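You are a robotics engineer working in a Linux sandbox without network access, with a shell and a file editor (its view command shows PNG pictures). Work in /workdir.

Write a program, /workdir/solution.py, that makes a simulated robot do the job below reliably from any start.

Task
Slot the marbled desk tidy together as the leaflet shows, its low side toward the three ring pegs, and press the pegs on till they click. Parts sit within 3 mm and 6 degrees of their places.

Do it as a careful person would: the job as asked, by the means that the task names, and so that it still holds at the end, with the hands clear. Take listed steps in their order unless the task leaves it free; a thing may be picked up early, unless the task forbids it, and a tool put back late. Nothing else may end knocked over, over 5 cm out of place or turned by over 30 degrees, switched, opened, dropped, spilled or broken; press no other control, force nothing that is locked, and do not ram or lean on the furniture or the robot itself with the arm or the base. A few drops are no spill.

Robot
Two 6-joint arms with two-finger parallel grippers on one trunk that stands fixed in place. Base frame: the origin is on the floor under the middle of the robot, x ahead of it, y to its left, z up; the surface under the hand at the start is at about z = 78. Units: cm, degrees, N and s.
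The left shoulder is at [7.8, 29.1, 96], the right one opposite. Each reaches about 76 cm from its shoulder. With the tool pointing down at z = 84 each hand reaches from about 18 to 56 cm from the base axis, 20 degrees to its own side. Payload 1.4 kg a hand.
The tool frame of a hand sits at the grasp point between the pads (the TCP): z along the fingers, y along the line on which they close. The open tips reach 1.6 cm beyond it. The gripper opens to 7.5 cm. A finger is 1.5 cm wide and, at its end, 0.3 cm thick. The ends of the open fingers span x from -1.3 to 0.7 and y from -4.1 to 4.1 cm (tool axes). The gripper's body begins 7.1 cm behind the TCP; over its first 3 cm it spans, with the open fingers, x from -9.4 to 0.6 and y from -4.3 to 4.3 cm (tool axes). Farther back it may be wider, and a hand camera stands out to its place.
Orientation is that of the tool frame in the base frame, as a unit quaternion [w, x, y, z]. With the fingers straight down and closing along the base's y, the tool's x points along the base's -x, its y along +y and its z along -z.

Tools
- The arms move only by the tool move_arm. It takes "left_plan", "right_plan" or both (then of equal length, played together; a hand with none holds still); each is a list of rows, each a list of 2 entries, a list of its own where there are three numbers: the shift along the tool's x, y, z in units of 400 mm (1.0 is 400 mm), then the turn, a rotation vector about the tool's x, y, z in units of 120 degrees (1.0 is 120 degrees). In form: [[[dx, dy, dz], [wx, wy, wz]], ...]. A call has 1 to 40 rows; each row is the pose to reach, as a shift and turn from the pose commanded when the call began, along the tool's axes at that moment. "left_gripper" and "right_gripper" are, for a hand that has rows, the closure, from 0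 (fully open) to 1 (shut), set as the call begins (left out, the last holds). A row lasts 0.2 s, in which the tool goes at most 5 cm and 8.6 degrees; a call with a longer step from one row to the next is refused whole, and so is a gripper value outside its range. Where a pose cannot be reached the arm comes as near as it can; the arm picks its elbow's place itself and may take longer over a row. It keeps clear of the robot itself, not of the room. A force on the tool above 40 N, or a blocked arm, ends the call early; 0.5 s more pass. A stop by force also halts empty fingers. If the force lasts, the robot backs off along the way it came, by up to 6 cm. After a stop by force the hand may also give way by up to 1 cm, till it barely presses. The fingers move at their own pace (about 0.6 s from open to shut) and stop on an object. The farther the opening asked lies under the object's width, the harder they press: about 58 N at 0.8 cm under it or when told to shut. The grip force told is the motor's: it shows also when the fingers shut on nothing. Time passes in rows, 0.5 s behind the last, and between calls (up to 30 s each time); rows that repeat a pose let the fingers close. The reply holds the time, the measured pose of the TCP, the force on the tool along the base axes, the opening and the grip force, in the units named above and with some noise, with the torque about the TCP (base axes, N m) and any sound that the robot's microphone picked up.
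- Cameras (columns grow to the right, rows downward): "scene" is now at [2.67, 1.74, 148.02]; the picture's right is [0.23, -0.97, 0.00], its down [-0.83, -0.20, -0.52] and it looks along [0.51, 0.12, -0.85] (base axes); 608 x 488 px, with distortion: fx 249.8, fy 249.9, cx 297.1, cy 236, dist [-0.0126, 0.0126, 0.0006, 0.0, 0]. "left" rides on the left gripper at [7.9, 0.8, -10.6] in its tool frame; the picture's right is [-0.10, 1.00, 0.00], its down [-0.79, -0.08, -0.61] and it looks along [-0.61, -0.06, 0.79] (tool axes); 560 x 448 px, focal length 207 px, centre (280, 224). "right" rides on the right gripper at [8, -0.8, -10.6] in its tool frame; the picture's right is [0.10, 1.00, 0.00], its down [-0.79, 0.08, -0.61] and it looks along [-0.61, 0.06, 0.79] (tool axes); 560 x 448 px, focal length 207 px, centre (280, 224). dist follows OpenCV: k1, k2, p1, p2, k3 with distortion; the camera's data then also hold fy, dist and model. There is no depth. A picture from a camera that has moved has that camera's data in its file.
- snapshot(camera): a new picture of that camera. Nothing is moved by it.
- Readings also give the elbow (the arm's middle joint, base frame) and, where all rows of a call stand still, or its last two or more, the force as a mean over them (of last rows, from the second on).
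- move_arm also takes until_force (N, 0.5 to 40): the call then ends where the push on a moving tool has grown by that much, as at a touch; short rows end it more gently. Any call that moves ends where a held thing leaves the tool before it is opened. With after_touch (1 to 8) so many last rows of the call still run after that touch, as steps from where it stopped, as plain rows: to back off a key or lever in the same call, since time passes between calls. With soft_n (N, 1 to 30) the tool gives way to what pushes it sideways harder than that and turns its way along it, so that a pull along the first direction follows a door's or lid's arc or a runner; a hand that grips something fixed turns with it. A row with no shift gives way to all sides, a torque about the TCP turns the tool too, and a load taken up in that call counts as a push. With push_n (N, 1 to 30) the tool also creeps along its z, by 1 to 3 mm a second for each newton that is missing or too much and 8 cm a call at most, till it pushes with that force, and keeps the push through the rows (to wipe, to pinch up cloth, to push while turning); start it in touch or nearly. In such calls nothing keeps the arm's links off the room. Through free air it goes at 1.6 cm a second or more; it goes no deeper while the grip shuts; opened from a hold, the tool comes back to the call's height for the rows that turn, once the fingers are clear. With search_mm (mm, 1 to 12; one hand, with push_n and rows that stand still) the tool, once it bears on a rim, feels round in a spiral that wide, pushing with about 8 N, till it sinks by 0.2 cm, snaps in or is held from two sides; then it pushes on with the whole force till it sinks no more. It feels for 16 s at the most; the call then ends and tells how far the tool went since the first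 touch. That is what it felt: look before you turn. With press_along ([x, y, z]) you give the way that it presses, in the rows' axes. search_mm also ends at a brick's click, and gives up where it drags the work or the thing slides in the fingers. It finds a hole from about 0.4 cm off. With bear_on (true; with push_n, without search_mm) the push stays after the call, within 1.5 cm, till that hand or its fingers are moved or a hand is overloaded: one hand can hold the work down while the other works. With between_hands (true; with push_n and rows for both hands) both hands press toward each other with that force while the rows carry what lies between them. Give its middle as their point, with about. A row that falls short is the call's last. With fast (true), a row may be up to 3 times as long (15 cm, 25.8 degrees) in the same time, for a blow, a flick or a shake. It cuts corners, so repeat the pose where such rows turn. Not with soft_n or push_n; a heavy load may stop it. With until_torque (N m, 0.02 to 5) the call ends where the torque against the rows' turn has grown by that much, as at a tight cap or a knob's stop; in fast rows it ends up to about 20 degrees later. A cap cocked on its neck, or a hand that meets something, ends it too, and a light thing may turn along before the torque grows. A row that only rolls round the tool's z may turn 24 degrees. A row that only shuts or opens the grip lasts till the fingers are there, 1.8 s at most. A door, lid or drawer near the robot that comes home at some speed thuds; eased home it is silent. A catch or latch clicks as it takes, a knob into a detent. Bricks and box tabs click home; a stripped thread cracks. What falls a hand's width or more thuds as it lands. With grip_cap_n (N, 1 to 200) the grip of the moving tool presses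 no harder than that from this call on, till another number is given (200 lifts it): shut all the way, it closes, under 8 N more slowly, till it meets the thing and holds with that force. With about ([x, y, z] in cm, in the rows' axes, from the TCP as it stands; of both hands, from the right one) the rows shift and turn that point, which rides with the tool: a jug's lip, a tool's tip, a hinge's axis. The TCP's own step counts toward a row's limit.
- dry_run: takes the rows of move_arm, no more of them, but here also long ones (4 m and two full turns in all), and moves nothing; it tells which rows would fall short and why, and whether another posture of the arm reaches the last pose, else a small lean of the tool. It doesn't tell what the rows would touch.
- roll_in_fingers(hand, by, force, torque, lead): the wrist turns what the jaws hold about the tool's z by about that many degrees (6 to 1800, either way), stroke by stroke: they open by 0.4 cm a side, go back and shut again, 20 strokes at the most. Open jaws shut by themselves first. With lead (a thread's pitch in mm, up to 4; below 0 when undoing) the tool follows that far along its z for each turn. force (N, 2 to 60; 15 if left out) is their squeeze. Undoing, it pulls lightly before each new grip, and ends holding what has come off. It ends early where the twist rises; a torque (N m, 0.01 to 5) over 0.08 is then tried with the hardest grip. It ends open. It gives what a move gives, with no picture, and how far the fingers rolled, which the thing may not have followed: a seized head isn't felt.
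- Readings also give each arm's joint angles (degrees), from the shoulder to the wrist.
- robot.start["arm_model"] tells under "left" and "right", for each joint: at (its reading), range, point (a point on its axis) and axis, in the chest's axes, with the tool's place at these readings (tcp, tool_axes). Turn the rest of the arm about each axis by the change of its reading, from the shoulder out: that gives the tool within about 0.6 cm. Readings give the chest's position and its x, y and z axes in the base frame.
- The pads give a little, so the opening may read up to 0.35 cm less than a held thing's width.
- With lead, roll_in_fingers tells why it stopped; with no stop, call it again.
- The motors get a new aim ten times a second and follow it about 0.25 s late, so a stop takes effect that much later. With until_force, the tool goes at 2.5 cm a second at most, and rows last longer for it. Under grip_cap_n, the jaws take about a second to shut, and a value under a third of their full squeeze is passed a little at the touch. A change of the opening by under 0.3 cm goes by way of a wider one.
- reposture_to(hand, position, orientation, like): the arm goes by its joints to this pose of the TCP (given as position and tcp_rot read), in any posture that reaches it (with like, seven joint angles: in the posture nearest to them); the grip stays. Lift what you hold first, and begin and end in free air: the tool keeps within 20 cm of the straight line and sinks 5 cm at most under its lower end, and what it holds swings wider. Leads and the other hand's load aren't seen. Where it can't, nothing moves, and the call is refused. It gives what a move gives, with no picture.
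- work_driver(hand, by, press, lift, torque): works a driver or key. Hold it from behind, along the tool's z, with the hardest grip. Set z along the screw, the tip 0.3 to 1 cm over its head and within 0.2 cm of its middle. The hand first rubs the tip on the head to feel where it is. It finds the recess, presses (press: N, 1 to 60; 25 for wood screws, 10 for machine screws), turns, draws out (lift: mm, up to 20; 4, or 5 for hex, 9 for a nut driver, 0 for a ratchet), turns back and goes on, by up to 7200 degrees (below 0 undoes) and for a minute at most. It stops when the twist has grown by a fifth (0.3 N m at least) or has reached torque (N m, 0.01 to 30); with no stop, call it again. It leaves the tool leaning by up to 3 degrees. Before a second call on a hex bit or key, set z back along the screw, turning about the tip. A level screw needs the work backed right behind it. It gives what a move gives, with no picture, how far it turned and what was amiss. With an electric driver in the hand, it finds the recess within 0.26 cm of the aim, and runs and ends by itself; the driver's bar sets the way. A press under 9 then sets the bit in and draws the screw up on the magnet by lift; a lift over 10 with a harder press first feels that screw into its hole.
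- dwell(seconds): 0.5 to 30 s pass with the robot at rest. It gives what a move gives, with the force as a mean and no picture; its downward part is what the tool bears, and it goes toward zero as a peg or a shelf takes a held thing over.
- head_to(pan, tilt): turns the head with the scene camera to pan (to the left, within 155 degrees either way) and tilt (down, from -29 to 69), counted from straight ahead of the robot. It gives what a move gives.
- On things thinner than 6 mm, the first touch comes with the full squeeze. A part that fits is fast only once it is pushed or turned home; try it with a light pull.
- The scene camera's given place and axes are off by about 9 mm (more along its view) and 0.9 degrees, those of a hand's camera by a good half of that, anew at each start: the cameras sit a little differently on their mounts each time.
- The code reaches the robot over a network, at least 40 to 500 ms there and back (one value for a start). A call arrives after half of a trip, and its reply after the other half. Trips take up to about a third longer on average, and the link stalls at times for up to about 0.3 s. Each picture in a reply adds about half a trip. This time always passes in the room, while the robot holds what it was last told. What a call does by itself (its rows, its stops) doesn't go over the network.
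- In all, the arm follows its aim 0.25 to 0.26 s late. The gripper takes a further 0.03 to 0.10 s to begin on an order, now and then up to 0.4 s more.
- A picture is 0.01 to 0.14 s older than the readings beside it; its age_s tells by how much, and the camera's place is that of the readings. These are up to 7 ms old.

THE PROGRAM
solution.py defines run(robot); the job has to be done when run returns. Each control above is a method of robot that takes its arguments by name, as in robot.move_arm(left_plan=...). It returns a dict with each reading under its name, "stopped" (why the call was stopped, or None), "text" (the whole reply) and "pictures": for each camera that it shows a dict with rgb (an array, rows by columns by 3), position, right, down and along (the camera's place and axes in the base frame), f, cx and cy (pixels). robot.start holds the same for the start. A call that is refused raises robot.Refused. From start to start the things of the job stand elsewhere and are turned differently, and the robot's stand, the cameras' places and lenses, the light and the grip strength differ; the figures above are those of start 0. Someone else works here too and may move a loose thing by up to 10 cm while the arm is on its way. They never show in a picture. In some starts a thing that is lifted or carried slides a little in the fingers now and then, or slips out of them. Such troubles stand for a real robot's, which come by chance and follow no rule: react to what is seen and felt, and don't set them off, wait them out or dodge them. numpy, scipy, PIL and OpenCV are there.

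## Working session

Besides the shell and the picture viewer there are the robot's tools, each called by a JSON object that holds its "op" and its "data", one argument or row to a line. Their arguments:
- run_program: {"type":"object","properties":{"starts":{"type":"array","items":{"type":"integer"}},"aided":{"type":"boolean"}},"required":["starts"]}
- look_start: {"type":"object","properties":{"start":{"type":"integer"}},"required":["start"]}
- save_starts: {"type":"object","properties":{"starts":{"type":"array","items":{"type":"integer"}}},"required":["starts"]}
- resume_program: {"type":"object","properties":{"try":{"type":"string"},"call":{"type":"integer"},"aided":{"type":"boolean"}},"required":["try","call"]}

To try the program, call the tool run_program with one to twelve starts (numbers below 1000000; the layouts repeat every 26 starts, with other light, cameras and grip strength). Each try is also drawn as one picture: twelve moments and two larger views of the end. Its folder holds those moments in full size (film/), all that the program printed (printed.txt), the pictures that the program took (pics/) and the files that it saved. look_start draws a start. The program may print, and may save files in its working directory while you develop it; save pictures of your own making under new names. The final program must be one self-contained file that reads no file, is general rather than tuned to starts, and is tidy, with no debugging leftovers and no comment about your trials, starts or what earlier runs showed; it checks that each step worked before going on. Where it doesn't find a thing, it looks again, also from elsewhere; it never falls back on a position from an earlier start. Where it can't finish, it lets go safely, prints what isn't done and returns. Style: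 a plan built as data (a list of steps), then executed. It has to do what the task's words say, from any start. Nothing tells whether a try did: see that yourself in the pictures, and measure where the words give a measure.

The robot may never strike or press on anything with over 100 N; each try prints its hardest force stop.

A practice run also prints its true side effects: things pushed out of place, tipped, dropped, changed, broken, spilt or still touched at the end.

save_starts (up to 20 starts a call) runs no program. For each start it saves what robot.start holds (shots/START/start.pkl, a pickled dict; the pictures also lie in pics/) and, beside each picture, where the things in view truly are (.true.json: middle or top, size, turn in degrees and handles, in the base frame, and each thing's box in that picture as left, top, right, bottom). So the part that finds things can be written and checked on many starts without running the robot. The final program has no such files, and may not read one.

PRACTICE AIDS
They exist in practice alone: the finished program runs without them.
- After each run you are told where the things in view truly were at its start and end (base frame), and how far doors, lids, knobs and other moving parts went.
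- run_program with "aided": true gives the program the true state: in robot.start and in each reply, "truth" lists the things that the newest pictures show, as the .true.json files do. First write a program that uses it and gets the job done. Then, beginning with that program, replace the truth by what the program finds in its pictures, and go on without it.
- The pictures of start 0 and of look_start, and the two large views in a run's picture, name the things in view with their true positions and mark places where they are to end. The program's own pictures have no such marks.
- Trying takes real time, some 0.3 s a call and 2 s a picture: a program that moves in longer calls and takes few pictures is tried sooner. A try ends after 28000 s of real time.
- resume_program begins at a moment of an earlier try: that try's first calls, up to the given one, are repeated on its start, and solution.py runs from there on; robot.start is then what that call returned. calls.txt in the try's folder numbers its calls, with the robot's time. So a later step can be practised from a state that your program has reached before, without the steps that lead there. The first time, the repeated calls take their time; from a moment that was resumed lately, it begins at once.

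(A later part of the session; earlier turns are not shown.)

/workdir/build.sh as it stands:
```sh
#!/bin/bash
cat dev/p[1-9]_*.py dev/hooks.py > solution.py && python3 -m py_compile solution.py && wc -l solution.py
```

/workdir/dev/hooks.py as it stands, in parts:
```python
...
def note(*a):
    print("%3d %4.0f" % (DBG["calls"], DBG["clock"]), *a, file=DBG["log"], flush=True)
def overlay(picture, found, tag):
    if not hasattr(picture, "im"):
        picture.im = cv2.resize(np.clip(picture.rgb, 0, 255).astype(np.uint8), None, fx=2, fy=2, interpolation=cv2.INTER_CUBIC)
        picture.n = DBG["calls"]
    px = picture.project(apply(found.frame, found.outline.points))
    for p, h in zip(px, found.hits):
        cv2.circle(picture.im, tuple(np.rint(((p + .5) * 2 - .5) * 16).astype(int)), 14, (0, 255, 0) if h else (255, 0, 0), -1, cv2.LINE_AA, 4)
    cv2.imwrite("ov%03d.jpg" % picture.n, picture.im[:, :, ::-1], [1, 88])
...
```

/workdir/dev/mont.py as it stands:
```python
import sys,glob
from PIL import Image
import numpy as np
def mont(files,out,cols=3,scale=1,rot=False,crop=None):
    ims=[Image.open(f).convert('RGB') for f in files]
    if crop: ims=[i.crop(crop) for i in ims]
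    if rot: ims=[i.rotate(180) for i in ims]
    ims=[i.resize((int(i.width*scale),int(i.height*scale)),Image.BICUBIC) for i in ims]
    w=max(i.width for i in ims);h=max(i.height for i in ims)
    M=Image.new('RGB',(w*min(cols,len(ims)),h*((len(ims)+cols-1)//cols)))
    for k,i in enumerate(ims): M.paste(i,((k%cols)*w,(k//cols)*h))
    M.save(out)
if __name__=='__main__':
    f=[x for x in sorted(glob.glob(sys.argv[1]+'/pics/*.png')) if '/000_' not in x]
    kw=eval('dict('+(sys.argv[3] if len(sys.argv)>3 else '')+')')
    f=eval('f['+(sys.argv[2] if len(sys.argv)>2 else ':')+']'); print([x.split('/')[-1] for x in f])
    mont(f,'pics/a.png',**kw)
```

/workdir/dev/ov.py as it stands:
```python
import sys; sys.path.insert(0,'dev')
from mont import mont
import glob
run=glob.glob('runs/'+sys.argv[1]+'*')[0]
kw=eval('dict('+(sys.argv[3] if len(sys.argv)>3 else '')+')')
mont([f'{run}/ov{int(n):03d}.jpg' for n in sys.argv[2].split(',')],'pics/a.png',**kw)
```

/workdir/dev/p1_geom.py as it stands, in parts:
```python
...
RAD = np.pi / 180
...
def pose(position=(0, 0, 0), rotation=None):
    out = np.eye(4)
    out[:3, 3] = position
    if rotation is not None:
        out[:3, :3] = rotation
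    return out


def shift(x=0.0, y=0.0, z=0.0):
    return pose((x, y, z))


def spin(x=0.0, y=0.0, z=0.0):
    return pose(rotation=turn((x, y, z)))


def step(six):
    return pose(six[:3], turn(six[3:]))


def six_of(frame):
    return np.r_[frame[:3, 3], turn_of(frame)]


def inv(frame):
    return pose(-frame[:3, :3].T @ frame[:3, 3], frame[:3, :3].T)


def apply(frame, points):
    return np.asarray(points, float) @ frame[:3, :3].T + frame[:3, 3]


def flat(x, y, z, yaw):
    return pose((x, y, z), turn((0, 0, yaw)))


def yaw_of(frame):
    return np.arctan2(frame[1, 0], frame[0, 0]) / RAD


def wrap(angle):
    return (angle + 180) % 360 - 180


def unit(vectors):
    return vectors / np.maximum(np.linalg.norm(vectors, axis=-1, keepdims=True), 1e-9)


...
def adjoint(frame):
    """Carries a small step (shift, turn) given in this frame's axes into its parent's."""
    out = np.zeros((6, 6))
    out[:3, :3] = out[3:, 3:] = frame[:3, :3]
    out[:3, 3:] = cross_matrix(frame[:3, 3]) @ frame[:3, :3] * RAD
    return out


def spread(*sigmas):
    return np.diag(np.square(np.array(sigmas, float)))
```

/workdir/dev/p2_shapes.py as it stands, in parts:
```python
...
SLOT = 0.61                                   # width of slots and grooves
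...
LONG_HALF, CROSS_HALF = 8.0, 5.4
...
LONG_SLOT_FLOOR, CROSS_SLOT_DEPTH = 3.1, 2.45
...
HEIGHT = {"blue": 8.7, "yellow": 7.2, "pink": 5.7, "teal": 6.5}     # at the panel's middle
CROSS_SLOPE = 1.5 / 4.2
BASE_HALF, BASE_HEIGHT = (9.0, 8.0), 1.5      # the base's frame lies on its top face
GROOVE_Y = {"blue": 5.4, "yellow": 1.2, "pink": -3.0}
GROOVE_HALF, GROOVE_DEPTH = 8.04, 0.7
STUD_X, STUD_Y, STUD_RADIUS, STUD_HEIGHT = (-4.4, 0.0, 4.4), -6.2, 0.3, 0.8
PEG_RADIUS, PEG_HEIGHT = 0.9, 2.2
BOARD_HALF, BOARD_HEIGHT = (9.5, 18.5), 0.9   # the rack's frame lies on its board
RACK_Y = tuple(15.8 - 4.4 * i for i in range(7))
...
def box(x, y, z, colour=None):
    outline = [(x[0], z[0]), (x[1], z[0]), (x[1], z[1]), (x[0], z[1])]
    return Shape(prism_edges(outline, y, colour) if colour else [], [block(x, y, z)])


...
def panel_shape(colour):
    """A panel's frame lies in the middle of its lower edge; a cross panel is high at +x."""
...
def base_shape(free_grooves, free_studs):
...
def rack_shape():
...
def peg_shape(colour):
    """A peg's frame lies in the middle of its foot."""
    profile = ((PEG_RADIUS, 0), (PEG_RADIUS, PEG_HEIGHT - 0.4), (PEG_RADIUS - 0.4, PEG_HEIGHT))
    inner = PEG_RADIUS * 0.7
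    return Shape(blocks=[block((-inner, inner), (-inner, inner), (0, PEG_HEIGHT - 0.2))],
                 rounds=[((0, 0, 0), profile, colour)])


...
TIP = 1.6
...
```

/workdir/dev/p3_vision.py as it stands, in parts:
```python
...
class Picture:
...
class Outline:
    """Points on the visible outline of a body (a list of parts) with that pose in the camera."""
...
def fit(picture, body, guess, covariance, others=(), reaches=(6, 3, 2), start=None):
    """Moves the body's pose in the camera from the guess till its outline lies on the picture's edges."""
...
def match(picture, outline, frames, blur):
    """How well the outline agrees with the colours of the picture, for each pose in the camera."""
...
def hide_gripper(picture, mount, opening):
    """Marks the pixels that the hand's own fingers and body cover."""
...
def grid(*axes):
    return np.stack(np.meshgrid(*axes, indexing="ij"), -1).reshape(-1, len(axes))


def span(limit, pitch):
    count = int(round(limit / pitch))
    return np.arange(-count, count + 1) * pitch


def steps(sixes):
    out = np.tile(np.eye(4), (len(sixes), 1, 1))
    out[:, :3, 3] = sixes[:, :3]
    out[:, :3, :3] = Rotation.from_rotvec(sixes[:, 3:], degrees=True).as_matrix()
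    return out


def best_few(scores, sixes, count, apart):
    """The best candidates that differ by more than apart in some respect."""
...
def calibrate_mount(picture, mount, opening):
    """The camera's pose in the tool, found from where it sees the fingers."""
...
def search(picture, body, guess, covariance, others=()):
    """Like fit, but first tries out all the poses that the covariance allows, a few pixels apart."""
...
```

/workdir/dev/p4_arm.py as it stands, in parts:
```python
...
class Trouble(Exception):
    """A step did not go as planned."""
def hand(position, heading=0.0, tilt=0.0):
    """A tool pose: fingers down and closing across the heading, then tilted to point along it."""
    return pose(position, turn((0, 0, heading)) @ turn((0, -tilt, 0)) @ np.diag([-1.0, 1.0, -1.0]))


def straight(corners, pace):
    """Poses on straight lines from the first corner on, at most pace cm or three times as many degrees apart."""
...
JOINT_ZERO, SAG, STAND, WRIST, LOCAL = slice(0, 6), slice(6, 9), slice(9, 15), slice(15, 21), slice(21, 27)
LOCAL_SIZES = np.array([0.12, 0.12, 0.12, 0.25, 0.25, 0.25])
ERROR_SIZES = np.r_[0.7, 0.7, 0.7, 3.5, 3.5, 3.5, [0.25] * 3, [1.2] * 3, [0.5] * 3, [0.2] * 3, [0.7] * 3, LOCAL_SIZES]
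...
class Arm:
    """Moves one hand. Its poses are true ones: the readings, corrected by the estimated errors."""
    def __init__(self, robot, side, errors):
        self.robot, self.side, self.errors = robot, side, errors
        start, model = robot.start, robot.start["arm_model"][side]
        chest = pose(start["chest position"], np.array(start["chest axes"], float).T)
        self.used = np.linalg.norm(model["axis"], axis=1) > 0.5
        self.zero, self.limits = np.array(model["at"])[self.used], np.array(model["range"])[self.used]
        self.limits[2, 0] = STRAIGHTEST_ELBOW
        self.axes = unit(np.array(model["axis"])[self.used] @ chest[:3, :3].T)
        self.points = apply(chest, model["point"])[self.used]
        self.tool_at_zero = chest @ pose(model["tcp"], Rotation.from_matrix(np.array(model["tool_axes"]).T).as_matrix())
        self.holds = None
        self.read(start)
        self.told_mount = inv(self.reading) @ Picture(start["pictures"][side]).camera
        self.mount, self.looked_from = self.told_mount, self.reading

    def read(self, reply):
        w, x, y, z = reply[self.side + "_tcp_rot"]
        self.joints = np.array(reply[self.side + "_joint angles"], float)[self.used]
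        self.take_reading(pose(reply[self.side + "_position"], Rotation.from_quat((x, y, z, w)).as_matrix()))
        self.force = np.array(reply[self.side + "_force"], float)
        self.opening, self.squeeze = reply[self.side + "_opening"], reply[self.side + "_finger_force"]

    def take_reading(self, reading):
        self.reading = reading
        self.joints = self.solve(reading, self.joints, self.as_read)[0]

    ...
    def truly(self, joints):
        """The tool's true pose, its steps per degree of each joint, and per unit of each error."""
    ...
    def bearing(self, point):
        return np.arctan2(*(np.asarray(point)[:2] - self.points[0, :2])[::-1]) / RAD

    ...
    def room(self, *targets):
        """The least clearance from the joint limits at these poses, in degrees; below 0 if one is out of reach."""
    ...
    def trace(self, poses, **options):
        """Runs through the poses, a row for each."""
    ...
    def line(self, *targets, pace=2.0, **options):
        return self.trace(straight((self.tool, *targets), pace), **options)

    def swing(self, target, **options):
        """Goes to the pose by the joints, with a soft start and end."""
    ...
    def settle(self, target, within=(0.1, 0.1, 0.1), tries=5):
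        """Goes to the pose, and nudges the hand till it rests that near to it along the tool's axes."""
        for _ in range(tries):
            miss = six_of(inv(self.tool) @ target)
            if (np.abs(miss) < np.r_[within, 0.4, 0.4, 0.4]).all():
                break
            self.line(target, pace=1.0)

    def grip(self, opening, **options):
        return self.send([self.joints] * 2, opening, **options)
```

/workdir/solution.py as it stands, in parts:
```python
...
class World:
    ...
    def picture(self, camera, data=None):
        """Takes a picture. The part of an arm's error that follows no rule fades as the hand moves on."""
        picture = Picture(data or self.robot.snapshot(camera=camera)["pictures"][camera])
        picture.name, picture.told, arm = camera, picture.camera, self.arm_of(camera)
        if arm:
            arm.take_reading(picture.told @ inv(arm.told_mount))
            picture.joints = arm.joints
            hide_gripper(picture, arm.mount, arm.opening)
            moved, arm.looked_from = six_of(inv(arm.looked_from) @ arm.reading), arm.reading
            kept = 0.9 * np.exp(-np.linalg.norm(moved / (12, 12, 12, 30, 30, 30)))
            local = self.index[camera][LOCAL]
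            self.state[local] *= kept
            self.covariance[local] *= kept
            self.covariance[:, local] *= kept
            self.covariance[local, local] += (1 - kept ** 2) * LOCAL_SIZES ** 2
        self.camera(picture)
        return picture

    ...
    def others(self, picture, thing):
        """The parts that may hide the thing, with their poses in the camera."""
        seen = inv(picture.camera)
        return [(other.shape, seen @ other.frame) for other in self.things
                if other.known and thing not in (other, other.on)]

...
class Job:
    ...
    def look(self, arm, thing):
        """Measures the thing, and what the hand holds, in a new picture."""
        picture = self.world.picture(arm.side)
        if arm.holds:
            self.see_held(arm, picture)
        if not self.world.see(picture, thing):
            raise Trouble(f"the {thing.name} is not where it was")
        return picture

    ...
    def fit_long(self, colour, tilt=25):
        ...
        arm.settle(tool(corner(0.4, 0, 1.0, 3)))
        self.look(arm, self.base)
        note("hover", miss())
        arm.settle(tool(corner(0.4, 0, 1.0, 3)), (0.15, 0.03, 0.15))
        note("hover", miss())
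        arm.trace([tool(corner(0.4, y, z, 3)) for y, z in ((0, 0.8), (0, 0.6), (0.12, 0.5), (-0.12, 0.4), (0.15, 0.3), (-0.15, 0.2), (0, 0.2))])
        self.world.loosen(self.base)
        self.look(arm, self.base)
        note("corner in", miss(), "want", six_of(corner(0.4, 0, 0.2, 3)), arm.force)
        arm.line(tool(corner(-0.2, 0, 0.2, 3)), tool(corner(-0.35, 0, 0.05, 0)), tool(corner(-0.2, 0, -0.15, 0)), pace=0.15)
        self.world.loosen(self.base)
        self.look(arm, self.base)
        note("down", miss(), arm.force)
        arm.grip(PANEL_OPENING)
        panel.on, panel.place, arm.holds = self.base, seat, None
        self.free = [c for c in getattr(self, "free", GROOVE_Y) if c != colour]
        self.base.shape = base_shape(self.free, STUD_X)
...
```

View /workdir/pics/a.png

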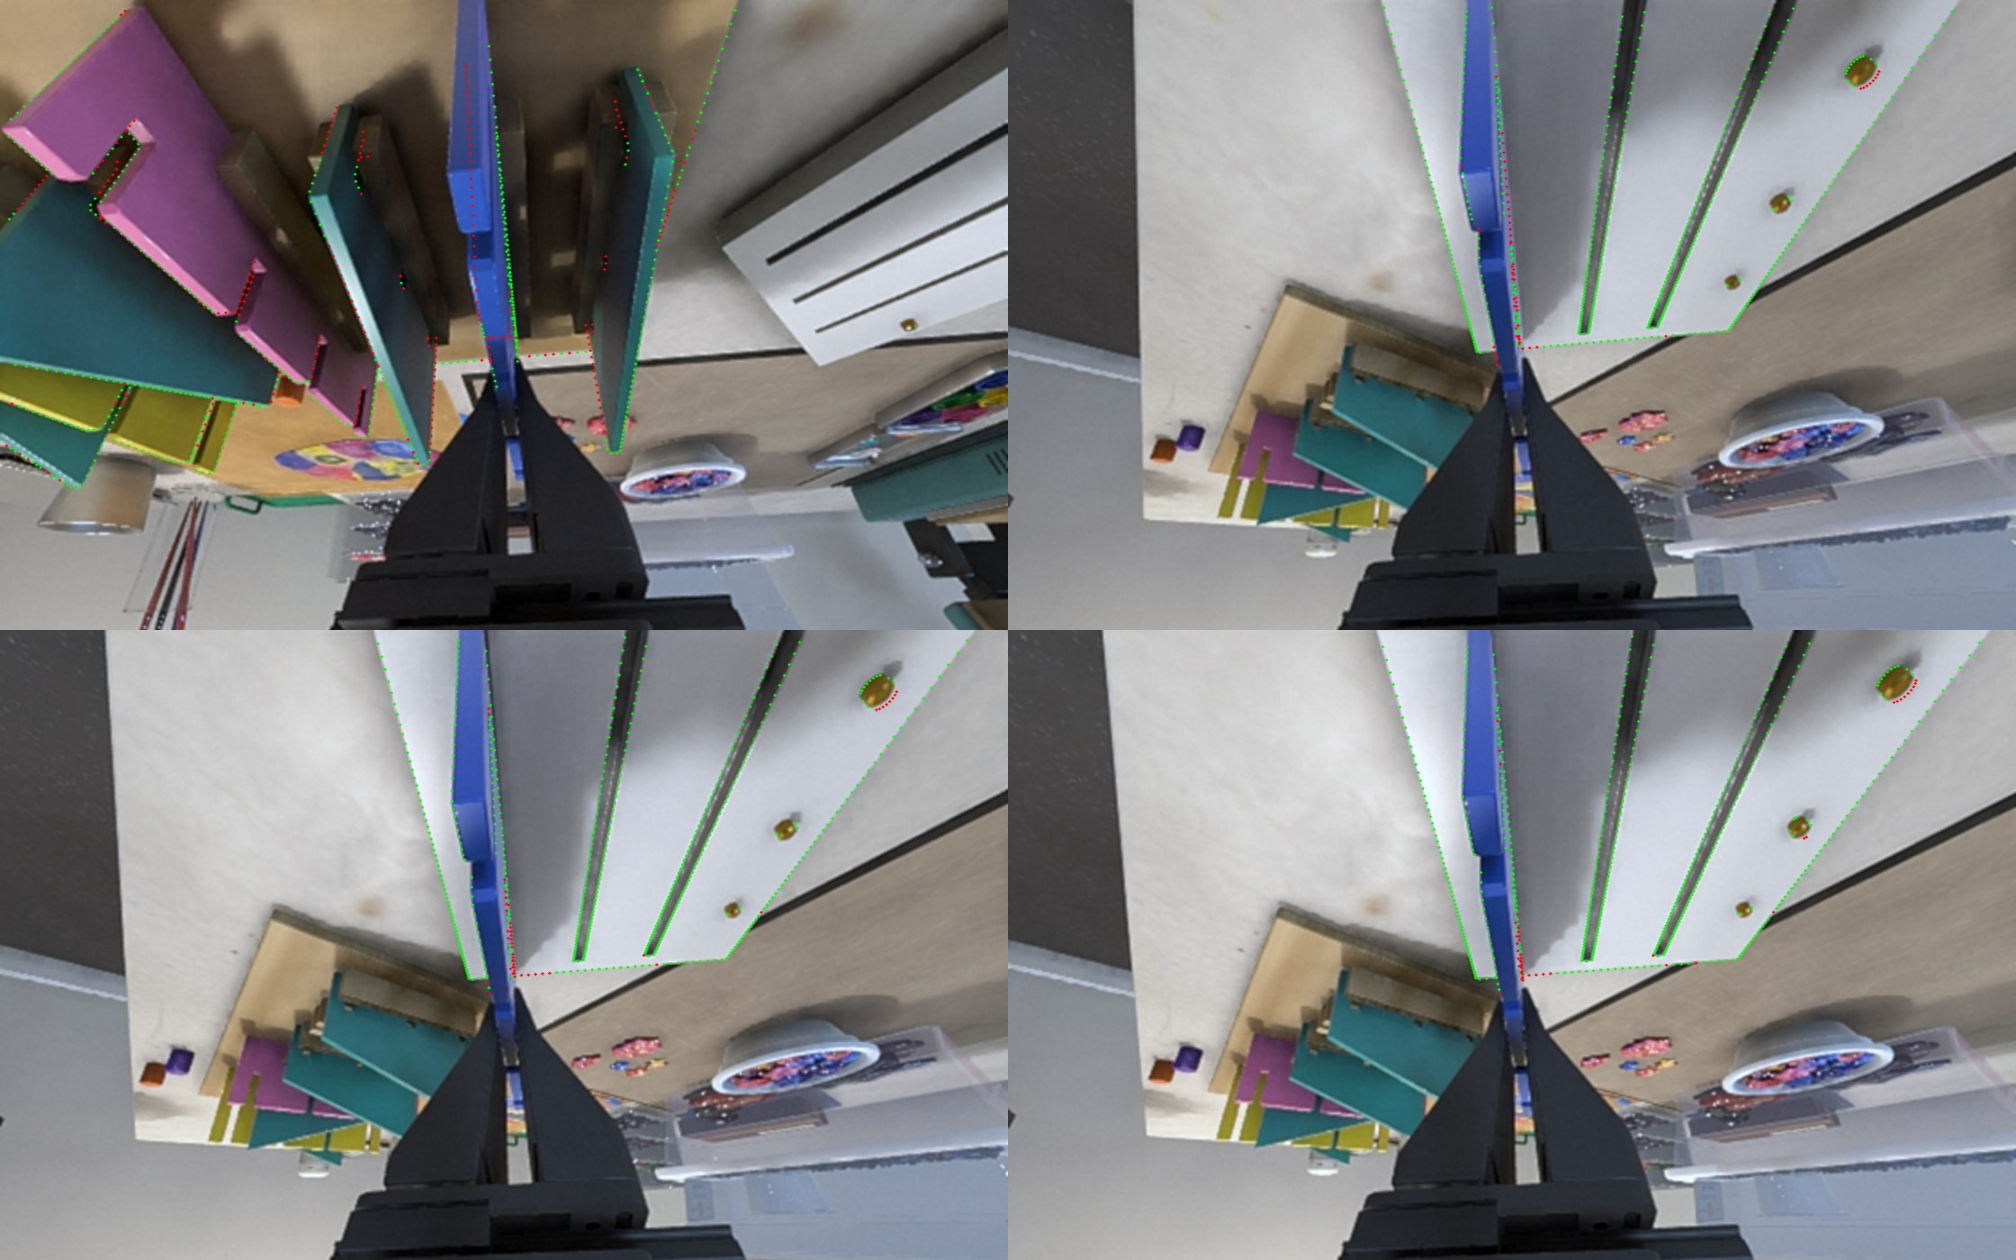

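```bash
cd /workdir
cat > dev/p5_world.py <<'E'
# ---------------------------------------------------------------- where things are

TABLE = 78.0
PACKED = (("teal", 0), ("blue", 0), ("teal", 0), ("pink", 0), ("teal", 180), ("yellow", 0), ("teal", 0))
# How far off a thing's pose may be: three shifts and three turns, in its own axes.
SPOTTED = spread(3, 3, 0.05, 0.2, 0.2, 10)
GUESSED = spread(0.5, 0.5, 0.05, 0.2, 0.2, 3)
NUDGED = spread(0.25, 0.25, 0.02, 0.1, 0.1, 1.0)
SLOTTED = spread(0.1, 0.05, 0.03, 0.7, 0.2, 0.3)
FIT_FLOOR = spread(0.015, 0.015, 0.015, 0.04, 0.04, 0.04)


class Thing:
    """Its place is counted from what it is on: a hand, another thing, or else the robot's base."""

    def __init__(self, name, shape, colour=None):
        self.name, self.shape, self.colour = name, shape, colour
        self.on = self.place = self.index = None

    @property
    def frame(self):
        if self.on is None:
            return self.place
        return (self.on.tool if isinstance(self.on, Arm) else self.on.frame) @ self.place


class World:
    """A Kalman filter over the errors of the arms and of the head's camera, and the places of the things."""

    def __init__(self, robot):
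        self.robot = robot
        self.rack, self.base = Thing("rack", rack_shape()), Thing("base", base_shape(GROOVE_Y, STUD_X))
        self.panels = [Thing(colour + " panel", panel_shape(colour), colour) for colour, _ in PACKED]
        self.pegs = [Thing(colour + " peg", peg_shape(colour), colour) for colour in ("orange", "purple", "orange")]
        self.things = [self.rack, self.base] + self.panels + self.pegs
        sizes = np.r_[ERROR_SIZES, ERROR_SIZES, 0.8, 0.8, 1.2, 0.8, 0.8, 0.8]
        self.errors, count = np.zeros(len(sizes)), len(ERROR_SIZES)
        self.covariance = spread(*sizes, *np.zeros(6 * len(self.things)))
        self.index = {"left": np.arange(count), "right": count + np.arange(count), "scene": 2 * count + np.arange(6)}
        self.arms = {"left": Arm(robot, "left", self.errors[:count]),
                     "right": Arm(robot, "right", self.errors[count:2 * count])}
        for number, thing in enumerate(self.things):
            thing.index = len(sizes) + 6 * number + np.arange(6)
        for panel, (_, yaw), y in zip(self.panels, PACKED, RACK_Y):
            self.put(panel, self.rack, flat(0, y, 0, yaw), SLOTTED)

    def parts_on(self, thing):
        return [part for part in self.things if part.on is thing]

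    def body(self, thing):
        return [(thing.shape, np.eye(4))] + [(part.shape, part.place) for part in self.parts_on(thing)]

    def loosen(self, thing, by=NUDGED):
        self.covariance[np.ix_(thing.index, thing.index)] += by

    def put(self, thing, on, place, doubt):
        """Starts afresh with a thing."""
        thing.on, thing.place = on, place
        self.covariance[thing.index] = self.covariance[:, thing.index] = 0
        self.loosen(thing, doubt)

    def picture(self, camera, data=None):
        """Takes a picture. The part of an arm's error that follows no rule fades as the hand moves on."""
        picture = Picture(data or self.robot.snapshot(camera=camera)["pictures"][camera])
        picture.name, picture.told, arm = camera, picture.camera, self.arms.get(camera)
        if arm:
            arm.take_reading(picture.told @ inv(arm.told_mount))
            hide_gripper(picture, arm.mount, arm.opening)
            moved, arm.looked_from = six_of(inv(arm.looked_from) @ arm.reading), arm.reading
            kept = 0.9 * np.exp(-np.linalg.norm(moved / (12, 12, 12, 30, 30, 30)))
            local = self.index[camera][LOCAL]
            self.errors[local] *= kept
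            self.covariance[local] *= kept
            self.covariance[:, local] *= kept
            self.covariance[local, local] += (1 - kept ** 2) * LOCAL_SIZES ** 2
        self.camera(picture)
        return picture

    def rates(self, thing):
        """The steps of a thing or a tool, in its own axes, per unit of each part of the filter's state."""
        rates = np.zeros((6, len(self.covariance)))
        if isinstance(thing, Arm):
            rates[:, self.index[thing.side]] = thing.truly(thing.joints)[2]
        elif thing is not None:
            rates = adjoint(inv(thing.place)) @ self.rates(thing.on)
            rates[:, thing.index] = np.eye(6)
        return rates

    def camera(self, picture):
        """Brings the camera's pose in a fresh picture up to date, and returns its rates."""
        arm = self.arms.get(picture.name)
        if arm:
            picture.camera = arm.tool @ arm.mount
            return adjoint(inv(arm.mount)) @ self.rates(arm)
        picture.camera = picture.told @ step(self.errors[self.index["scene"]])
        return np.eye(len(self.covariance))[self.index["scene"]]

    def expect(self, picture, thing):
        """A thing's pose in the camera, its rates and its covariance."""
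        by_camera = self.camera(picture)
        frame = inv(picture.camera) @ thing.frame
        rates = self.rates(thing) - adjoint(inv(frame)) @ by_camera
        return frame, rates, rates @ self.covariance @ rates.T + FIT_FLOOR

    def others(self, picture, thing):
        """The parts that may hide the thing, with their poses in the camera."""
        seen = inv(picture.camera)
        placed = [other for other in self.things if (other.on or other) is not thing and other is not thing
                  and other.place is not None and getattr(other.on, "place", 0) is not None]
        return ([(other.shape, seen @ other.frame) for other in placed]
                + [(gripper_shape(arm.opening), seen @ arm.tool) for arm in self.arms.values() if arm.side != picture.name])

    def measure(self, picture, thing):
        """Fits a thing near its expected place; changes nothing."""
        guess, _, doubt = self.expect(picture, thing)
        return search(picture, self.body(thing), guess, doubt, self.others(picture, thing))

    def accept(self, picture, thing, found):
        done = np.zeros(len(self.covariance))
        for _ in range(3):
            guess, rates, doubt = self.expect(picture, thing)
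            gain = self.covariance @ rates.T @ np.linalg.inv(doubt)
            change = gain @ (six_of(inv(guess) @ found.frame) + rates @ done) - done
            self.errors += change[:len(self.errors)]
            for each in self.things:
                if each.place is not None:
                    each.place = each.place @ step(change[each.index])
            done += change
        self.covariance -= gain @ (doubt - np.linalg.inv(found.information + np.linalg.inv(doubt))) @ gain.T
        self.covariance = (self.covariance + self.covariance.T) / 2
        self.camera(picture)

    def see(self, picture, thing, share=0.5, count=40):
        """Measures a thing; tells whether it was where it was expected."""
        found = self.measure(picture, thing)
        seen = found.share >= share and found.count >= count
        note("see", picture.name, thing.name, "%.2f" % found.share, found.count, six_of(inv(self.expect(picture, thing)[0]) @ found.frame))
        overlay(picture, found, thing.name)
        if seen:
            self.accept(picture, thing, found)
        return seen

    def sweep(self, picture, thing, rest, sixes, blur, share):
        """Tries a thing at many places on the table (shifts and yaws of its pose at rest); tells whether one fits."""
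        self.camera(picture)
        places = steps(sixes + (0, 0, TABLE, 0, 0, 0)) @ rest
        middle = inv(picture.camera) @ shift(*sixes[:, :2].mean(0), TABLE) @ rest
        outline = Outline(picture, self.body(thing), middle, spacing=picture.f[0] * 2.5 / middle[2, 3], clip=False)
        scores = match(picture, outline, inv(picture.camera) @ places, blur)
        saved, tries = (thing.on, thing.place, self.covariance.copy()), []
        for i in best_few(scores, sixes, 6, (2, 2, 1, 1, 1, 12)):
            self.put(thing, None, places[i], GUESSED)
            tries.append((self.measure(picture, thing), places[i]))
        found, place = max(tries, key=lambda t: t[0].count * t[0].share)
        note("sweep", picture.name, thing.name, [("%.2f" % f.share, f.count) for f, w in tries], place[:2, 3], yaw_of(place))
        if found.share < share or found.count < 60:
            thing.on, thing.place, self.covariance = saved
            return False
        self.put(thing, None, place, SPOTTED)
        self.accept(picture, thing, found)
        return True


E
python3 - <<'E'
s=open('dev/p2_shapes.py').read()
s=s.replace("STUD_RADIUS, STUD_HEIGHT = (-4.4, 0.0, 4.4), -6.2, 0.3, 0.8","STUD_RADIUS, STUD_HEIGHT = (-4.4, 0.0, 4.4), -6.2, 0.3, 0.55")
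s=s.rstrip('\n')+'''


def gripper_shape(opening):
    """What a gripper and its wrist hide from another camera."""
    wide = opening / 2
    return (box((-2.2, 0.9), (-wide - 0.7, wide + 0.7), (-1, TIP + 0.1)) + box((-5, 0.9), (-wide - 2.3, wide + 2.3), (-7, -1))
            + box((-9.5, 2), (-5, 5), (-26, -7)) + box((2, 10.5), (-3, 3), (-14, -8.5)))


'''
open('dev/p2_shapes.py','w').write(s)
E
cat > dev/p6_skills.py <<'E'
# ---------------------------------------------------------------- handling

CLEAR = 88.8                                  # a carried part passes over all panels at this height
TRAVEL = 92.0                                 # an empty hand does so at this height
PANEL_OPENING = 2.2
LAND = 4.2 - SLOT                             # between two grooves
ROOM = 6.0                                    # degrees that a planned pose keeps from the joints' limits
TILTS = (25, 30, 35, 40, 45)


def lifted(frame, by):
    return shift(z=by) @ frame


def backed(tool, height=TRAVEL):
    """The tool drawn back along its fingers till it is that high."""
    return tool @ shift(z=min(0, (height - tool[2, 3]) / tool[2, 2]))


def holds_of(panel, flipped):
    """Ways to hold a panel by its upper edge, the handiest first; flipped, the fingers point to its -x."""
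    way, heading = (-1, 180) if flipped else (1, 0)
    if panel.colour == "teal":
        x, depth = (-2.15, 0.2) if flipped else (-2.45, 0.4)
        return [hand((x, 0, HEIGHT["teal"] + x * CROSS_SLOPE - depth), heading, tilt) for tilt in TILTS]
    return [hand((way * x, 0, HEIGHT[panel.colour] - 0.9), heading, tilt) for x in (0.2, -2.0) for tilt in TILTS]


class Job:
    def __init__(self, robot):
        self.robot, self.world = robot, World(robot)
        self.left, self.right = self.world.arms["left"], self.world.arms["right"]
        self.rack, self.base = self.world.rack, self.world.base
        self.free_grooves, self.free_studs = list(GROOVE_Y), list(STUD_X)

    def survey(self):
        w, start = self.world, self.robot.start["pictures"]
        for arm in (self.left, self.right):
            arm.mount = inv(calibrate_mount(Picture(start[arm.side]), arm.mount, arm.opening).frame)
        w.sweep(w.picture("scene", start["scene"]), w.rack, shift(z=BOARD_HEIGHT), grid(45 + span(16, .8), -8 + span(26, .8), [0], [0], [0], span(8, 4)), 1.2, .4)
        picture = w.picture("left", start["left"])
        w.see(picture, w.rack)
        x, y = w.rack.frame[:2, 3]
        w.sweep(picture, w.base, shift(z=BASE_HEIGHT), grid(x + 2 + span(15, .75), y + 37 + span(15, .75), [0], [0], [0], span(180, 5)), 2.0, .6)
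        self.park(self.right)

    def look(self, arm, thing):
        """Measures the thing, and what the hand holds, in a new picture."""
        picture = self.world.picture(arm.side)
        if not self.world.see(picture, thing):
            raise Trouble(f"the {thing.name} is not where it was")
        for part in self.world.parts_on(arm):
            found = fit(picture, self.world.body(part), inv(arm.mount) @ part.place, spread(0.01, 0.06, 0.01, 0.5, 0.05, 0.5),
                        self.world.others(picture, part), reaches=(4, 2.5, 2))
            note("held", part.name, "%.2f" % found.share, found.count, six_of(inv(part.place) @ arm.mount @ found.frame)[[1, 3, 5]])
            overlay(picture, found, "held")
            part.place = arm.mount @ found.frame
        return picture

    def side_view(self, arm, part):
        picture = self.world.picture("scene")
        self.world.see(picture, self.base)
        guess, _, doubt = self.world.expect(picture, part)
        found = search(picture, self.world.body(part), guess, doubt + spread(0.4, 0, 0.4, 0, 3, 0), self.world.others(picture, part))
        note("SIDE", "%.2f" % found.share, found.count, six_of(inv(guess) @ found.frame))
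        overlay(picture, found, "side")

    def park(self, arm):
        self.travel(arm, hand((30, 33 if arm is self.left else -38, 99)))

    def travel(self, arm, target, **options):
        if arm.tool[2, 3] < TRAVEL - 0.5:
            arm.line(backed(arm.tool))
        arm.swing(target, **options)

    # ---- the base

    def home(self):
        middle = apply(self.rack.frame, (-1, 33.5, 0))
        return np.array([max(middle[0], 41.0), middle[1]])

    def base_way(self, turned):
        """The base's poses as it is slid to its working place and turned there by so many degrees."""
        start = self.base.frame
        there = pose((*self.home(), start[2, 3]), start[:3, :3])
        return [start] + [there @ spin(z=part * turned) for part in (0, 0.25, 0.5, 0.75, 1)]

    def turn_base(self, facing):
        """Turns the base till its high side points that many degrees left of the arm's own direction."""
        arm = self.left
        yellow = next(panel for panel in self.world.panels if panel.colour == "yellow")
        if yellow.on is self.base:
            holds = [yellow.place @ hand((-0.2, 0, HEIGHT["yellow"] - 0.6), heading, tilt) for heading, tilt in grid([0, 180], [10, 20])]
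        else:
            holds = [hand((0, y, -0.5), heading, tilt) @ shift(z=-TIP) for tilt, y, heading in grid([0, 15, 30], [-0.9, 3.3], [0, 180])]
        for _ in range(4):
            due = wrap(arm.bearing(self.home()) + facing - 90 - yaw_of(self.base.frame))
            if abs(due) < 8 and np.linalg.norm(self.base.frame[:2, 3] - self.home()) < 3:
                return
            options = [(turned, hold) for turned in (due, due - 360 * np.sign(due), due / 2, 0) for hold in holds
                       if abs(turned) < 200]
            turned, hold = next((turned, hold) for turned, hold in options
                                if arm.room(lifted(self.base.frame @ hold, 3), *straight([frame @ hold for frame in self.base_way(turned)], 8)) > ROOM)
            note("turn", due, turned)
            if yellow.on is self.base:
                self.close_on(arm, yellow, inv(yellow.place) @ hold)
            else:
                self.grip_base(hold)
            self.world.loosen(self.base)
            self.look(arm, self.base)
            held = inv(self.base.frame) @ arm.tool
            arm.trace([frame @ held for frame in straight(self.base_way(turned), 1.2)])
            note("turned", arm.opening, arm.squeeze, arm.force)
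            now = arm.tool @ inv(held)
            self.world.put(self.base, None, flat(*now[:2, 3], TABLE + BASE_HEIGHT, yaw_of(now)), GUESSED)
            arm.grip(PANEL_OPENING if yellow.on is self.base else LAND + 0.3)
            arm.line(lifted(arm.tool, 3))
            self.look(arm, self.base)

    def grip_base(self, hold):
        """Sets the fingertips into two grooves and closes them on the land between."""
        arm = self.left
        over = lambda height: lifted(self.base.frame @ hold, height)
        self.travel(arm, backed(over(3)), opening=LAND + 0.3)
        for height in (3, 0.9):
            self.look(arm, self.base)
            arm.line(over(height))
        self.look(arm, self.base)
        arm.settle(over(0.8), (0.3, 0.05, 0.15))
        arm.line(over(0), pace=0.4)
        arm.grip(LAND - 0.6)
        note("gripped base", arm.opening, arm.squeeze, arm.force)

    # ---- panels

    def close_on(self, arm, panel, hold):
        """Closes the fingers on a standing panel."""
        stand = panel.on
        self.travel(arm, backed(panel.frame @ hold), opening=PANEL_OPENING)
        self.look(arm, stand)
        arm.line(panel.frame @ hold @ shift(z=-3.5))
        self.look(arm, stand)
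        arm.line(panel.frame @ hold, pace=1.0)
        self.look(arm, stand)
        arm.settle(panel.frame @ hold, (0.15, 0.06, 0.15))
        arm.grip(0)
        note("gripped", arm.opening, arm.squeeze, arm.force, six_of(inv(panel.frame @ hold) @ arm.tool))

    def way_out(self, arm, frame, hold):
        """The tool's poses from a panel's place in the rack to above all panels, or None."""
        tool = frame @ hold
        back = -unit(tool[:3, 2] * (1, 1, 0))
        for by in (0, 3, 6, 9, 12):
            way = [tool, lifted(tool, 2.8), pose(back * by + (0, 0, CLEAR - frame[2, 3])) @ tool]
            if arm.room(*way) > ROOM:
                return way
        return None

    def flipped(self, panel):
        return panel.place[0, 0] < 0

    def pick(self, arm, panel, hold):
        self.close_on(arm, panel, hold)
        self.world.loosen(self.rack)
        self.look(arm, self.rack)
        held = inv(panel.frame) @ arm.tool
        heading = np.arctan2(-hold[0, 1], hold[1, 1]) / RAD
        hold = hand(held[:3, 3] * (1, 0, 1), heading, np.arcsin(-held[2, 0]) / RAD)
        way = self.way_out(arm, panel.frame, hold) or [None, lifted(arm.tool, 2.8), lifted(arm.tool @ shift(z=-6), 5)]
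        self.world.put(panel, arm, inv(hold), spread(0.05, 0.05, 0.05, 0.2, 0.3, 0.2))
        arm.line(way[1], pace=1.0)
        arm.line(way[2])

    def release(self, arm, panel, on, place):
        arm.grip(PANEL_OPENING)
        self.world.put(panel, on, place, SLOTTED)
        self.world.loosen(on)
        arm.line(lifted(arm.tool, 2.5), pace=1.0)
        arm.line(backed(arm.tool))

    def hold_for(self, arm, panel, frames):
        """A hold with which the arm reaches a panel at all of these poses and above them, or None."""
        return next((hold for hold in holds_of(panel, self.flipped(panel))
                     if all(self.way_out(arm, frame, hold) for frame in frames)), None)

    def fetch(self, panel, seat):
        """Takes a panel in the left hand; if it is too far off, the right hand first moves it along the rack."""
        hold = self.hold_for(self.left, panel, [panel.frame, self.base.frame @ seat])
        if hold is None:
            self.ferry(panel)
            hold = self.hold_for(self.left, panel, [panel.frame, self.base.frame @ seat])
        note("hold", six_of(hold))
        self.pick(self.left, panel, hold)

    def ferry(self, panel):
        arm = self.right
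        taken = [part.place[1, 3] for part in self.world.parts_on(self.rack)]
        places = [flat(0, y, 0, 180 * self.flipped(panel)) for y in RACK_Y if np.abs(np.subtract(taken, y)).min() > 2]
        place, hold = next((place, hold) for place in places
                           if (hold := self.hold_for(arm, panel, [panel.frame, self.rack.frame @ place])) is not None)
        self.park(self.left)
        self.pick(arm, panel, hold)
        way = self.way_out(arm, self.rack.frame @ place, inv(panel.place))
        arm.line(way[2])
        self.look(arm, self.rack)
        tool = lambda y, z, pitch=0: self.rack.frame @ place @ shift(0, y, z) @ spin(y=pitch) @ inv(panel.place)
        arm.line(tool(0, 3.2))
        self.look(arm, self.rack)
        arm.settle(tool(0, 2.5, 2))
        self.look(arm, self.rack)
        arm.settle(tool(0, 2.5, 2), (0.3, 0.04, 0.2))
        arm.trace([tool(y, z, 2) for y, z in ((0, 2.3), (0, 2.1), (0.1, 1.95), (-0.1, 1.8), (0.1, 1.65), (-0.1, 1.5), (0, 1.4))])
        self.world.loosen(self.rack)
        self.look(arm, self.rack)
        note("in rails", six_of(inv(self.rack.frame @ place) @ panel.frame), arm.force)
        arm.line(tool(0, -0.1), pace=0.4)
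        note("down", six_of(inv(self.rack.frame @ place) @ panel.frame), arm.force)
        self.release(arm, panel, self.rack, place)
        self.park(arm)

    def fit_long(self, colour):
        arm = self.left
        panel = next(p for p in self.world.panels if p.colour == colour)
        seat = flat(0, GROOVE_Y[colour], -GROOVE_DEPTH, 180)
        self.fetch(panel, seat)
        tool = lambda offset: self.base.frame @ seat @ offset @ inv(panel.place)
        miss = lambda: six_of(inv(self.base.frame @ seat) @ panel.frame)
        arm.line(tool(shift(z=CLEAR - 78.8)))
        self.look(arm, self.base)
        arm.line(tool(shift(z=2.5)))
        self.look(arm, self.base)
        self.side_view(arm, panel)
        corner = lambda x, y, z, pitch: shift(x - LONG_HALF, y, z) @ spin(y=-pitch) @ shift(LONG_HALF)
        arm.settle(tool(corner(0.4, 0, 1.0, 3)))
        self.look(arm, self.base)
        arm.settle(tool(corner(0.4, 0, 1.0, 3)), (0.15, 0.03, 0.15))
        note("hover", miss())
        arm.trace([tool(corner(0.4, y, z, 3)) for y, z in ((0, 0.8), (0, 0.6), (0.12, 0.5), (-0.12, 0.4), (0.15, 0.3), (-0.15, 0.2), (0, 0.2))])
        self.world.loosen(self.base)
        self.look(arm, self.base)
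        note("corner in", miss(), "want", six_of(corner(0.4, 0, 0.2, 3)), arm.force)
        arm.line(tool(corner(-0.2, 0, 0.2, 3)), tool(corner(-0.35, 0, 0.05, 0)), tool(corner(-0.2, 0, -0.15, 0)), pace=0.15)
        self.world.loosen(self.base)
        self.look(arm, self.base)
        note("down", miss(), arm.force)
        self.free_grooves.remove(colour)
        self.base.shape = base_shape(self.free_grooves, self.free_studs)
        self.release(arm, panel, self.base, seat)
        self.look(arm, self.base)

    def fit_cross(self, slot, x):
        arm, panel = self.left, self.world.panels[slot]
        seat = flat(x, GROOVE_Y["yellow"], LONG_SLOT_FLOOR - CROSS_SLOT_DEPTH - GROOVE_DEPTH, 90)
        self.fetch(panel, seat)
        tool = lambda x, y, z: self.base.frame @ seat @ shift(x, y, z) @ inv(panel.place)
        miss = lambda: six_of(inv(self.base.frame @ seat) @ panel.frame)
        arm.line(tool(0, 0, CLEAR - 79.45))
        self.look(arm, self.base)
        self.side_view(arm, panel)
        arm.settle(tool(0, 0, 8.4))
        self.look(arm, self.base)
        arm.settle(tool(0, 0, 8.4), (0.15, 0.06, 0.15))
        for height in (5.0, 2.8, 1.5, -0.1):
            arm.line(tool(0, 0, height), pace=0.4)
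            self.world.loosen(self.base)
            self.look(arm, self.base)
            note("down", height, miss(), arm.force)
        self.release(arm, panel, self.base, seat)
        self.look(arm, self.base)


def run(robot):
    job = Job(robot)
    job.survey()
    job.turn_base(-135)
    for colour in GROOVE_Y:
        job.fit_long(colour)
    job.fit_cross(4, 2.2)
    job.turn_base(-25)
    for slot, x in ((0, -2.2), (2, 6.6), (6, -6.6)):
        job.fit_cross(slot, x)
    job.park(job.left)
E
./build.sh
```

```text
1213 solution.py
```

{"op": "run_program", "data": {
  "starts": [0]
}}

```text
start 0: the program crashed; ended at 120 s after 88 calls; force stops 0; side effects: dt front is still touched; picture: runs/011_start0/film.png
truly, at the start (base frame, cm): tidy base middle [48.3, 28.7, 79.2], turned 139.0 degrees; long panel middle [43.5, -0.9, 81.7], turned 0.0 degrees; long panel middle [43.5, -9.7, 82.5], turned 0.0 degrees; long panel middle [43.5, 7.9, 83.2], turned 0.0 degrees; cross panel middle [43.5, 12.3, 83.1], turned 0.0 degrees; cross panel middle [43.5, 3.5, 83.1], turned 0.0 degrees; cross panel middle [43.5, -5.3, 83.1], turned 180.0 degrees; cross panel middle [43.5, -14.1, 83.1], turned 0.0 degrees; ring peg middle [54.5, -8.5, 79.1], turned 50.0 degrees; ring peg middle [31.8, -10.1, 79.1], turned -11.0 degrees; ring peg middle [30.0, -15.4, 79.1], turned 154.0 degrees; panel board middle [43.5, -3.5, 79.4], turned -90.0 degrees; dial middle [57.5, -56.0, 82.8], turned to 0.0 degrees (shut 0.0, open 355.0); kitchen timer middle [57.5, -56.0, 79.7], turned -90.0 degrees; heart charm middle [65.1, 11.1, 78.5], turned -90.0 degrees; rose charm middle [66.5, 16.5, 78.5], turned -90.0 degrees
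truly, at the end (base frame, cm): tidy base middle [44.1, 29.8, 79.1], turned 135.0 degrees; long panel middle [46.2, 31.8, 84.3], turned -46.0 degrees; long panel middle [43.2, 28.3, 82.8], turned -46.0 degrees; long panel middle [40.2, 26.0, 83.2], turned -46.0 degrees; cross panel middle [43.5, 12.3, 83.1], turned 0.0 degrees; cross panel middle [43.5, 3.5, 83.1], turned 0.0 degrees; cross panel middle [43.5, -5.3, 83.1], turned 180.0 degrees; cross panel middle [43.5, -14.1, 83.1], turned 0.0 degrees; ring peg middle [54.5, -8.5, 79.1], turned 50.0 degrees; ring peg middle [31.8, -10.1, 79.1], turned -11.0 degrees; ring peg middle [30.0, -15.4, 79.1], turned 154.0 degrees; bottle top middle [60.2, 44.9, 79.1], turned -67.0 degrees; bottle top middle [63.8, 44.9, 79.1], turned -21.0 degrees; bottle top middle [60.2, 48.7, 79.1], turned -90.0 degrees; steel cap dish middle [63.8, 46.8, 78.9], turned -90.0 degrees; bottle top middle [67.4, 44.9, 79.1], turned 25.0 degrees
truly, parts that move: dial turns from 0 (shut) to 355 (open) degrees: 0 at the start, 0 to 0 on the way, 0 at the end
Traceback (most recent call last):
  File "solution.py", line 1211, in run
    _run(Counted(robot))
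    ~~~~^^^^^^^^^^^^^^^^
  File "solution.py", line 1176, in run
    job.fit_long(colour)
    ~~~~~~~~~~~~^^^^^^^^
  File "solution.py", line 1130, in fit_long
    self.look(arm, self.base)
    ~~~~~~~~~^^^^^^^^^^^^^^^^
  File "solution.py", line 950, in look
    raise Trouble(f"the {thing.name} is not where it was")
<run_path>.Trouble: the base is not where it was
```

```bash
cd /workdir && tail -n +11 runs/011_start0/log.txt; ls runs/011_start0 | tr '\n' ' '
```

```text
 16   22 see left base 0.96 390 [ 0.05 -0.03  0.04  0.1  -0.27 -1.23]
 16   22 hold [  0.2   0.    7.8   0.  155.    0. ]
 19   28 see left rack 0.73 476 [-0.14 -0.17  0.16 -0.35 -0.04 -0.44]
 21   30 see left rack 0.72 472 [ 0.08  0.19  0.01 -0.07  0.05  0.12]
 23   32 see left rack 0.58 397 [ 0.01  0.03  0.02 -0.16 -0.14  0.06]
 24   34 gripped 0.42 58.0 [-2.   2.4 -0.1] [ 0.1  -0.08  0.15  0.36  0.36  0.22]
 25   34 see left rack 0.61 382 [-0.1  -0.09  0.01 -0.19  0.11 -0.17]
 29   40 see left base 0.99 299 [-0.06  0.   -0.03  0.16 -0.06 -0.09]
 29   40 held blue panel 0.49 66 [ 0.02  0.07 -0.37]
 31   42 see left base 0.91 381 [ 0.07 -0.02  0.02  0.07  0.05  0.09]
 31   42 held blue panel 0.59 80 [ 0.   -0.01 -0.05]
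 32   42 see scene base 0.69 41 [-0.06 -0.16  0.18 -0.11 -0.13 -0.12]
 32   42 SIDE 0.93 43 [0.06 0.03 0.09 0.02 0.14 0.02]
 35   45 see left base 0.98 382 [-0.09  0.05  0.07 -0.02  0.05 -0.14]
 35   45 held blue panel 0.64 87 [-0.   -0.06 -0.02]
 37   48 hover [ 0.35 -0.04  1.42 -0.15 -2.91 -0.17]
 39   50 see left base 0.97 387 [-0.03  0.05 -0.01  0.04 -0.   -0.06]
 39   50 held blue panel 0.71 81 [ 0.01  0.06 -0.04]
 39   50 corner in [ 0.44  0.01  0.68  0.15 -2.9   0.42] want [ 0.39  0.    0.62  0.   -3.    0.  ] [-0.3  0.4 -0.6]
 41   54 see left base 0.98 382 [ 0.    0.03 -0.08  0.06 -0.05 -0.04]
 41   54 held blue panel 0.78 66 [0.02 0.07 0.1 ]
 41   54 down [-0.1   0.04  0.09  0.22 -0.37 -0.04] [ 2.8 -0.3  7.4]
 45   58 see left base 0.96 429 [ 0.09 -0.14  0.04 -0.    0.09  0.16]
 45   58 hold [  0.2   0.    6.3   0.  155.    0. ]
 47   64 see left rack 0.69 378 [ 0.1  -0.09  0.06 -0.17  0.1   0.17]
 49   66 see left rack 0.71 417 [ 0.09  0.14 -0.09 -0.02  0.    0.23]
 51   68 see left rack 0.59 354 [-0.    0.01  0.05  0.03 -0.07  0.15]
 54   72 gripped 0.42 58.2 [ 3.1 -2.2  1.3] [-0.07 -0.11 -0.16  0.08 -0.17 -0.09]
 55   72 see left rack 0.58 324 [-0.15 -0.09 -0.01  0.04 -0.02 -0.2 ]
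 59   80 see left base 0.82 249 [-0.03  0.13 -0.04  0.03  0.05 -0.24]
 59   80 held yellow panel 0.42 52 [ 0.02 -0.04 -0.42]
 61   82 see left base 0.73 277 [ 0.    0.03  0.03  0.21  0.03 -0.07]
 61   82 held yellow panel 0.40 50 [ 0.01  0.18 -0.06]
 62   82 see scene base 0.83 69 [-0.04 -0.02 -0.01  0.21 -0.13  0.04]
 62   82 SIDE 0.79 22 [-0.03  0.01  0.13 -0.02  0.21 -0.01]
 65   86 see left base 0.71 290 [ 0.06 -0.05  0.08  0.03  0.05  0.04]
 65   86 held yellow panel 0.39 49 [ 0.    0.04 -0.01]
 65   86 hover [ 0.46 -0.01  1.34  0.15 -2.83 -0.26]
 67   88 see left base 0.69 289 [ 0.02  0.02 -0.06  0.15 -0.01  0.01]
 67   88 held yellow panel 0.43 52 [-0.01  0.08  0.01]
 67   88 corner in [ 0.6   0.16  1.03  0.54 -3.44  0.2 ] want [ 0.39  0.    0.62  0.   -3.    0.  ] [-3.5 -1.3  4.5]
 69   93 see left base 0.68 298 [ 0.    0.16 -0.17  0.11 -0.32 -0.17]
 69   93 held yellow panel 0.37 34 [-0.02 -0.13  0.41]
 69   93 down [ 0.85  0.18  0.56 -0.1  -2.98  0.02] [-6.5  2.7 14.7]
 73   98 see left base 0.55 211 [ 0.01 -0.2   0.12 -0.24  0.08  0.32]
 73   98 hold [  0.2   0.    4.8   0.  155.    0. ]
 75  103 see left rack 0.69 337 [ 0.11  0.09 -0.02  0.03  0.06  0.11]
 77  104 see left rack 0.66 340 [ 0.09  0.2  -0.03 -0.01  0.06  0.14]
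 79  106 see left rack 0.57 283 [ 0.01  0.06  0.03 -0.15  0.02  0.16]
 81  109 gripped 0.42 58.5 [ 3.1 -2.3  0. ] [-0.03 -0.03  0.1   0.16  0.31  0.07]
 82  109 see left rack 0.51 242 [-0.08 -0.    0.02 -0.04 -0.12 -0.26]
 86  117 see left base 0.63 221 [ 0.01  0.06  0.    0.04  0.23 -0.24]
 86  117 held pink panel 0.50 54 [ 0.01 -0.06 -0.53]
 88  119 see left base 0.48 250 [ 0.06 -0.06  0.01  0.12  0.01  0.05]
 88  119 real time 163.06422591209412 cpu 15.975010523
calls.txt film film.png log.txt ov000.jpg ov003.jpg ov005.jpg ov007.jpg ov012.jpg ov016.jpg ov019.jpg ov021.jpg ov023.jpg ov025.jpg ov029.jpg ov031.jpg ov032.jpg ov035.jpg ov039.jpg ov041.jpg ov045.jpg ov047.jpg ov049.jpg ov051.jpg ov055.jpg ov059.jpg ov061.jpg ov062.jpg ov065.jpg ov067.jpg ov069.jpg ov073.jpg ov075.jpg ov077.jpg ov079.jpg ov082.jpg ov086.jpg ov088.jpg pics printed.txt solution.py 
```

```bash
cd /workdir && python3 dev/ov.py 011 65,73,62,51 'cols=2,scale=0.85,crop=(0,0,1120,700)'
```

```text
(no output)
```

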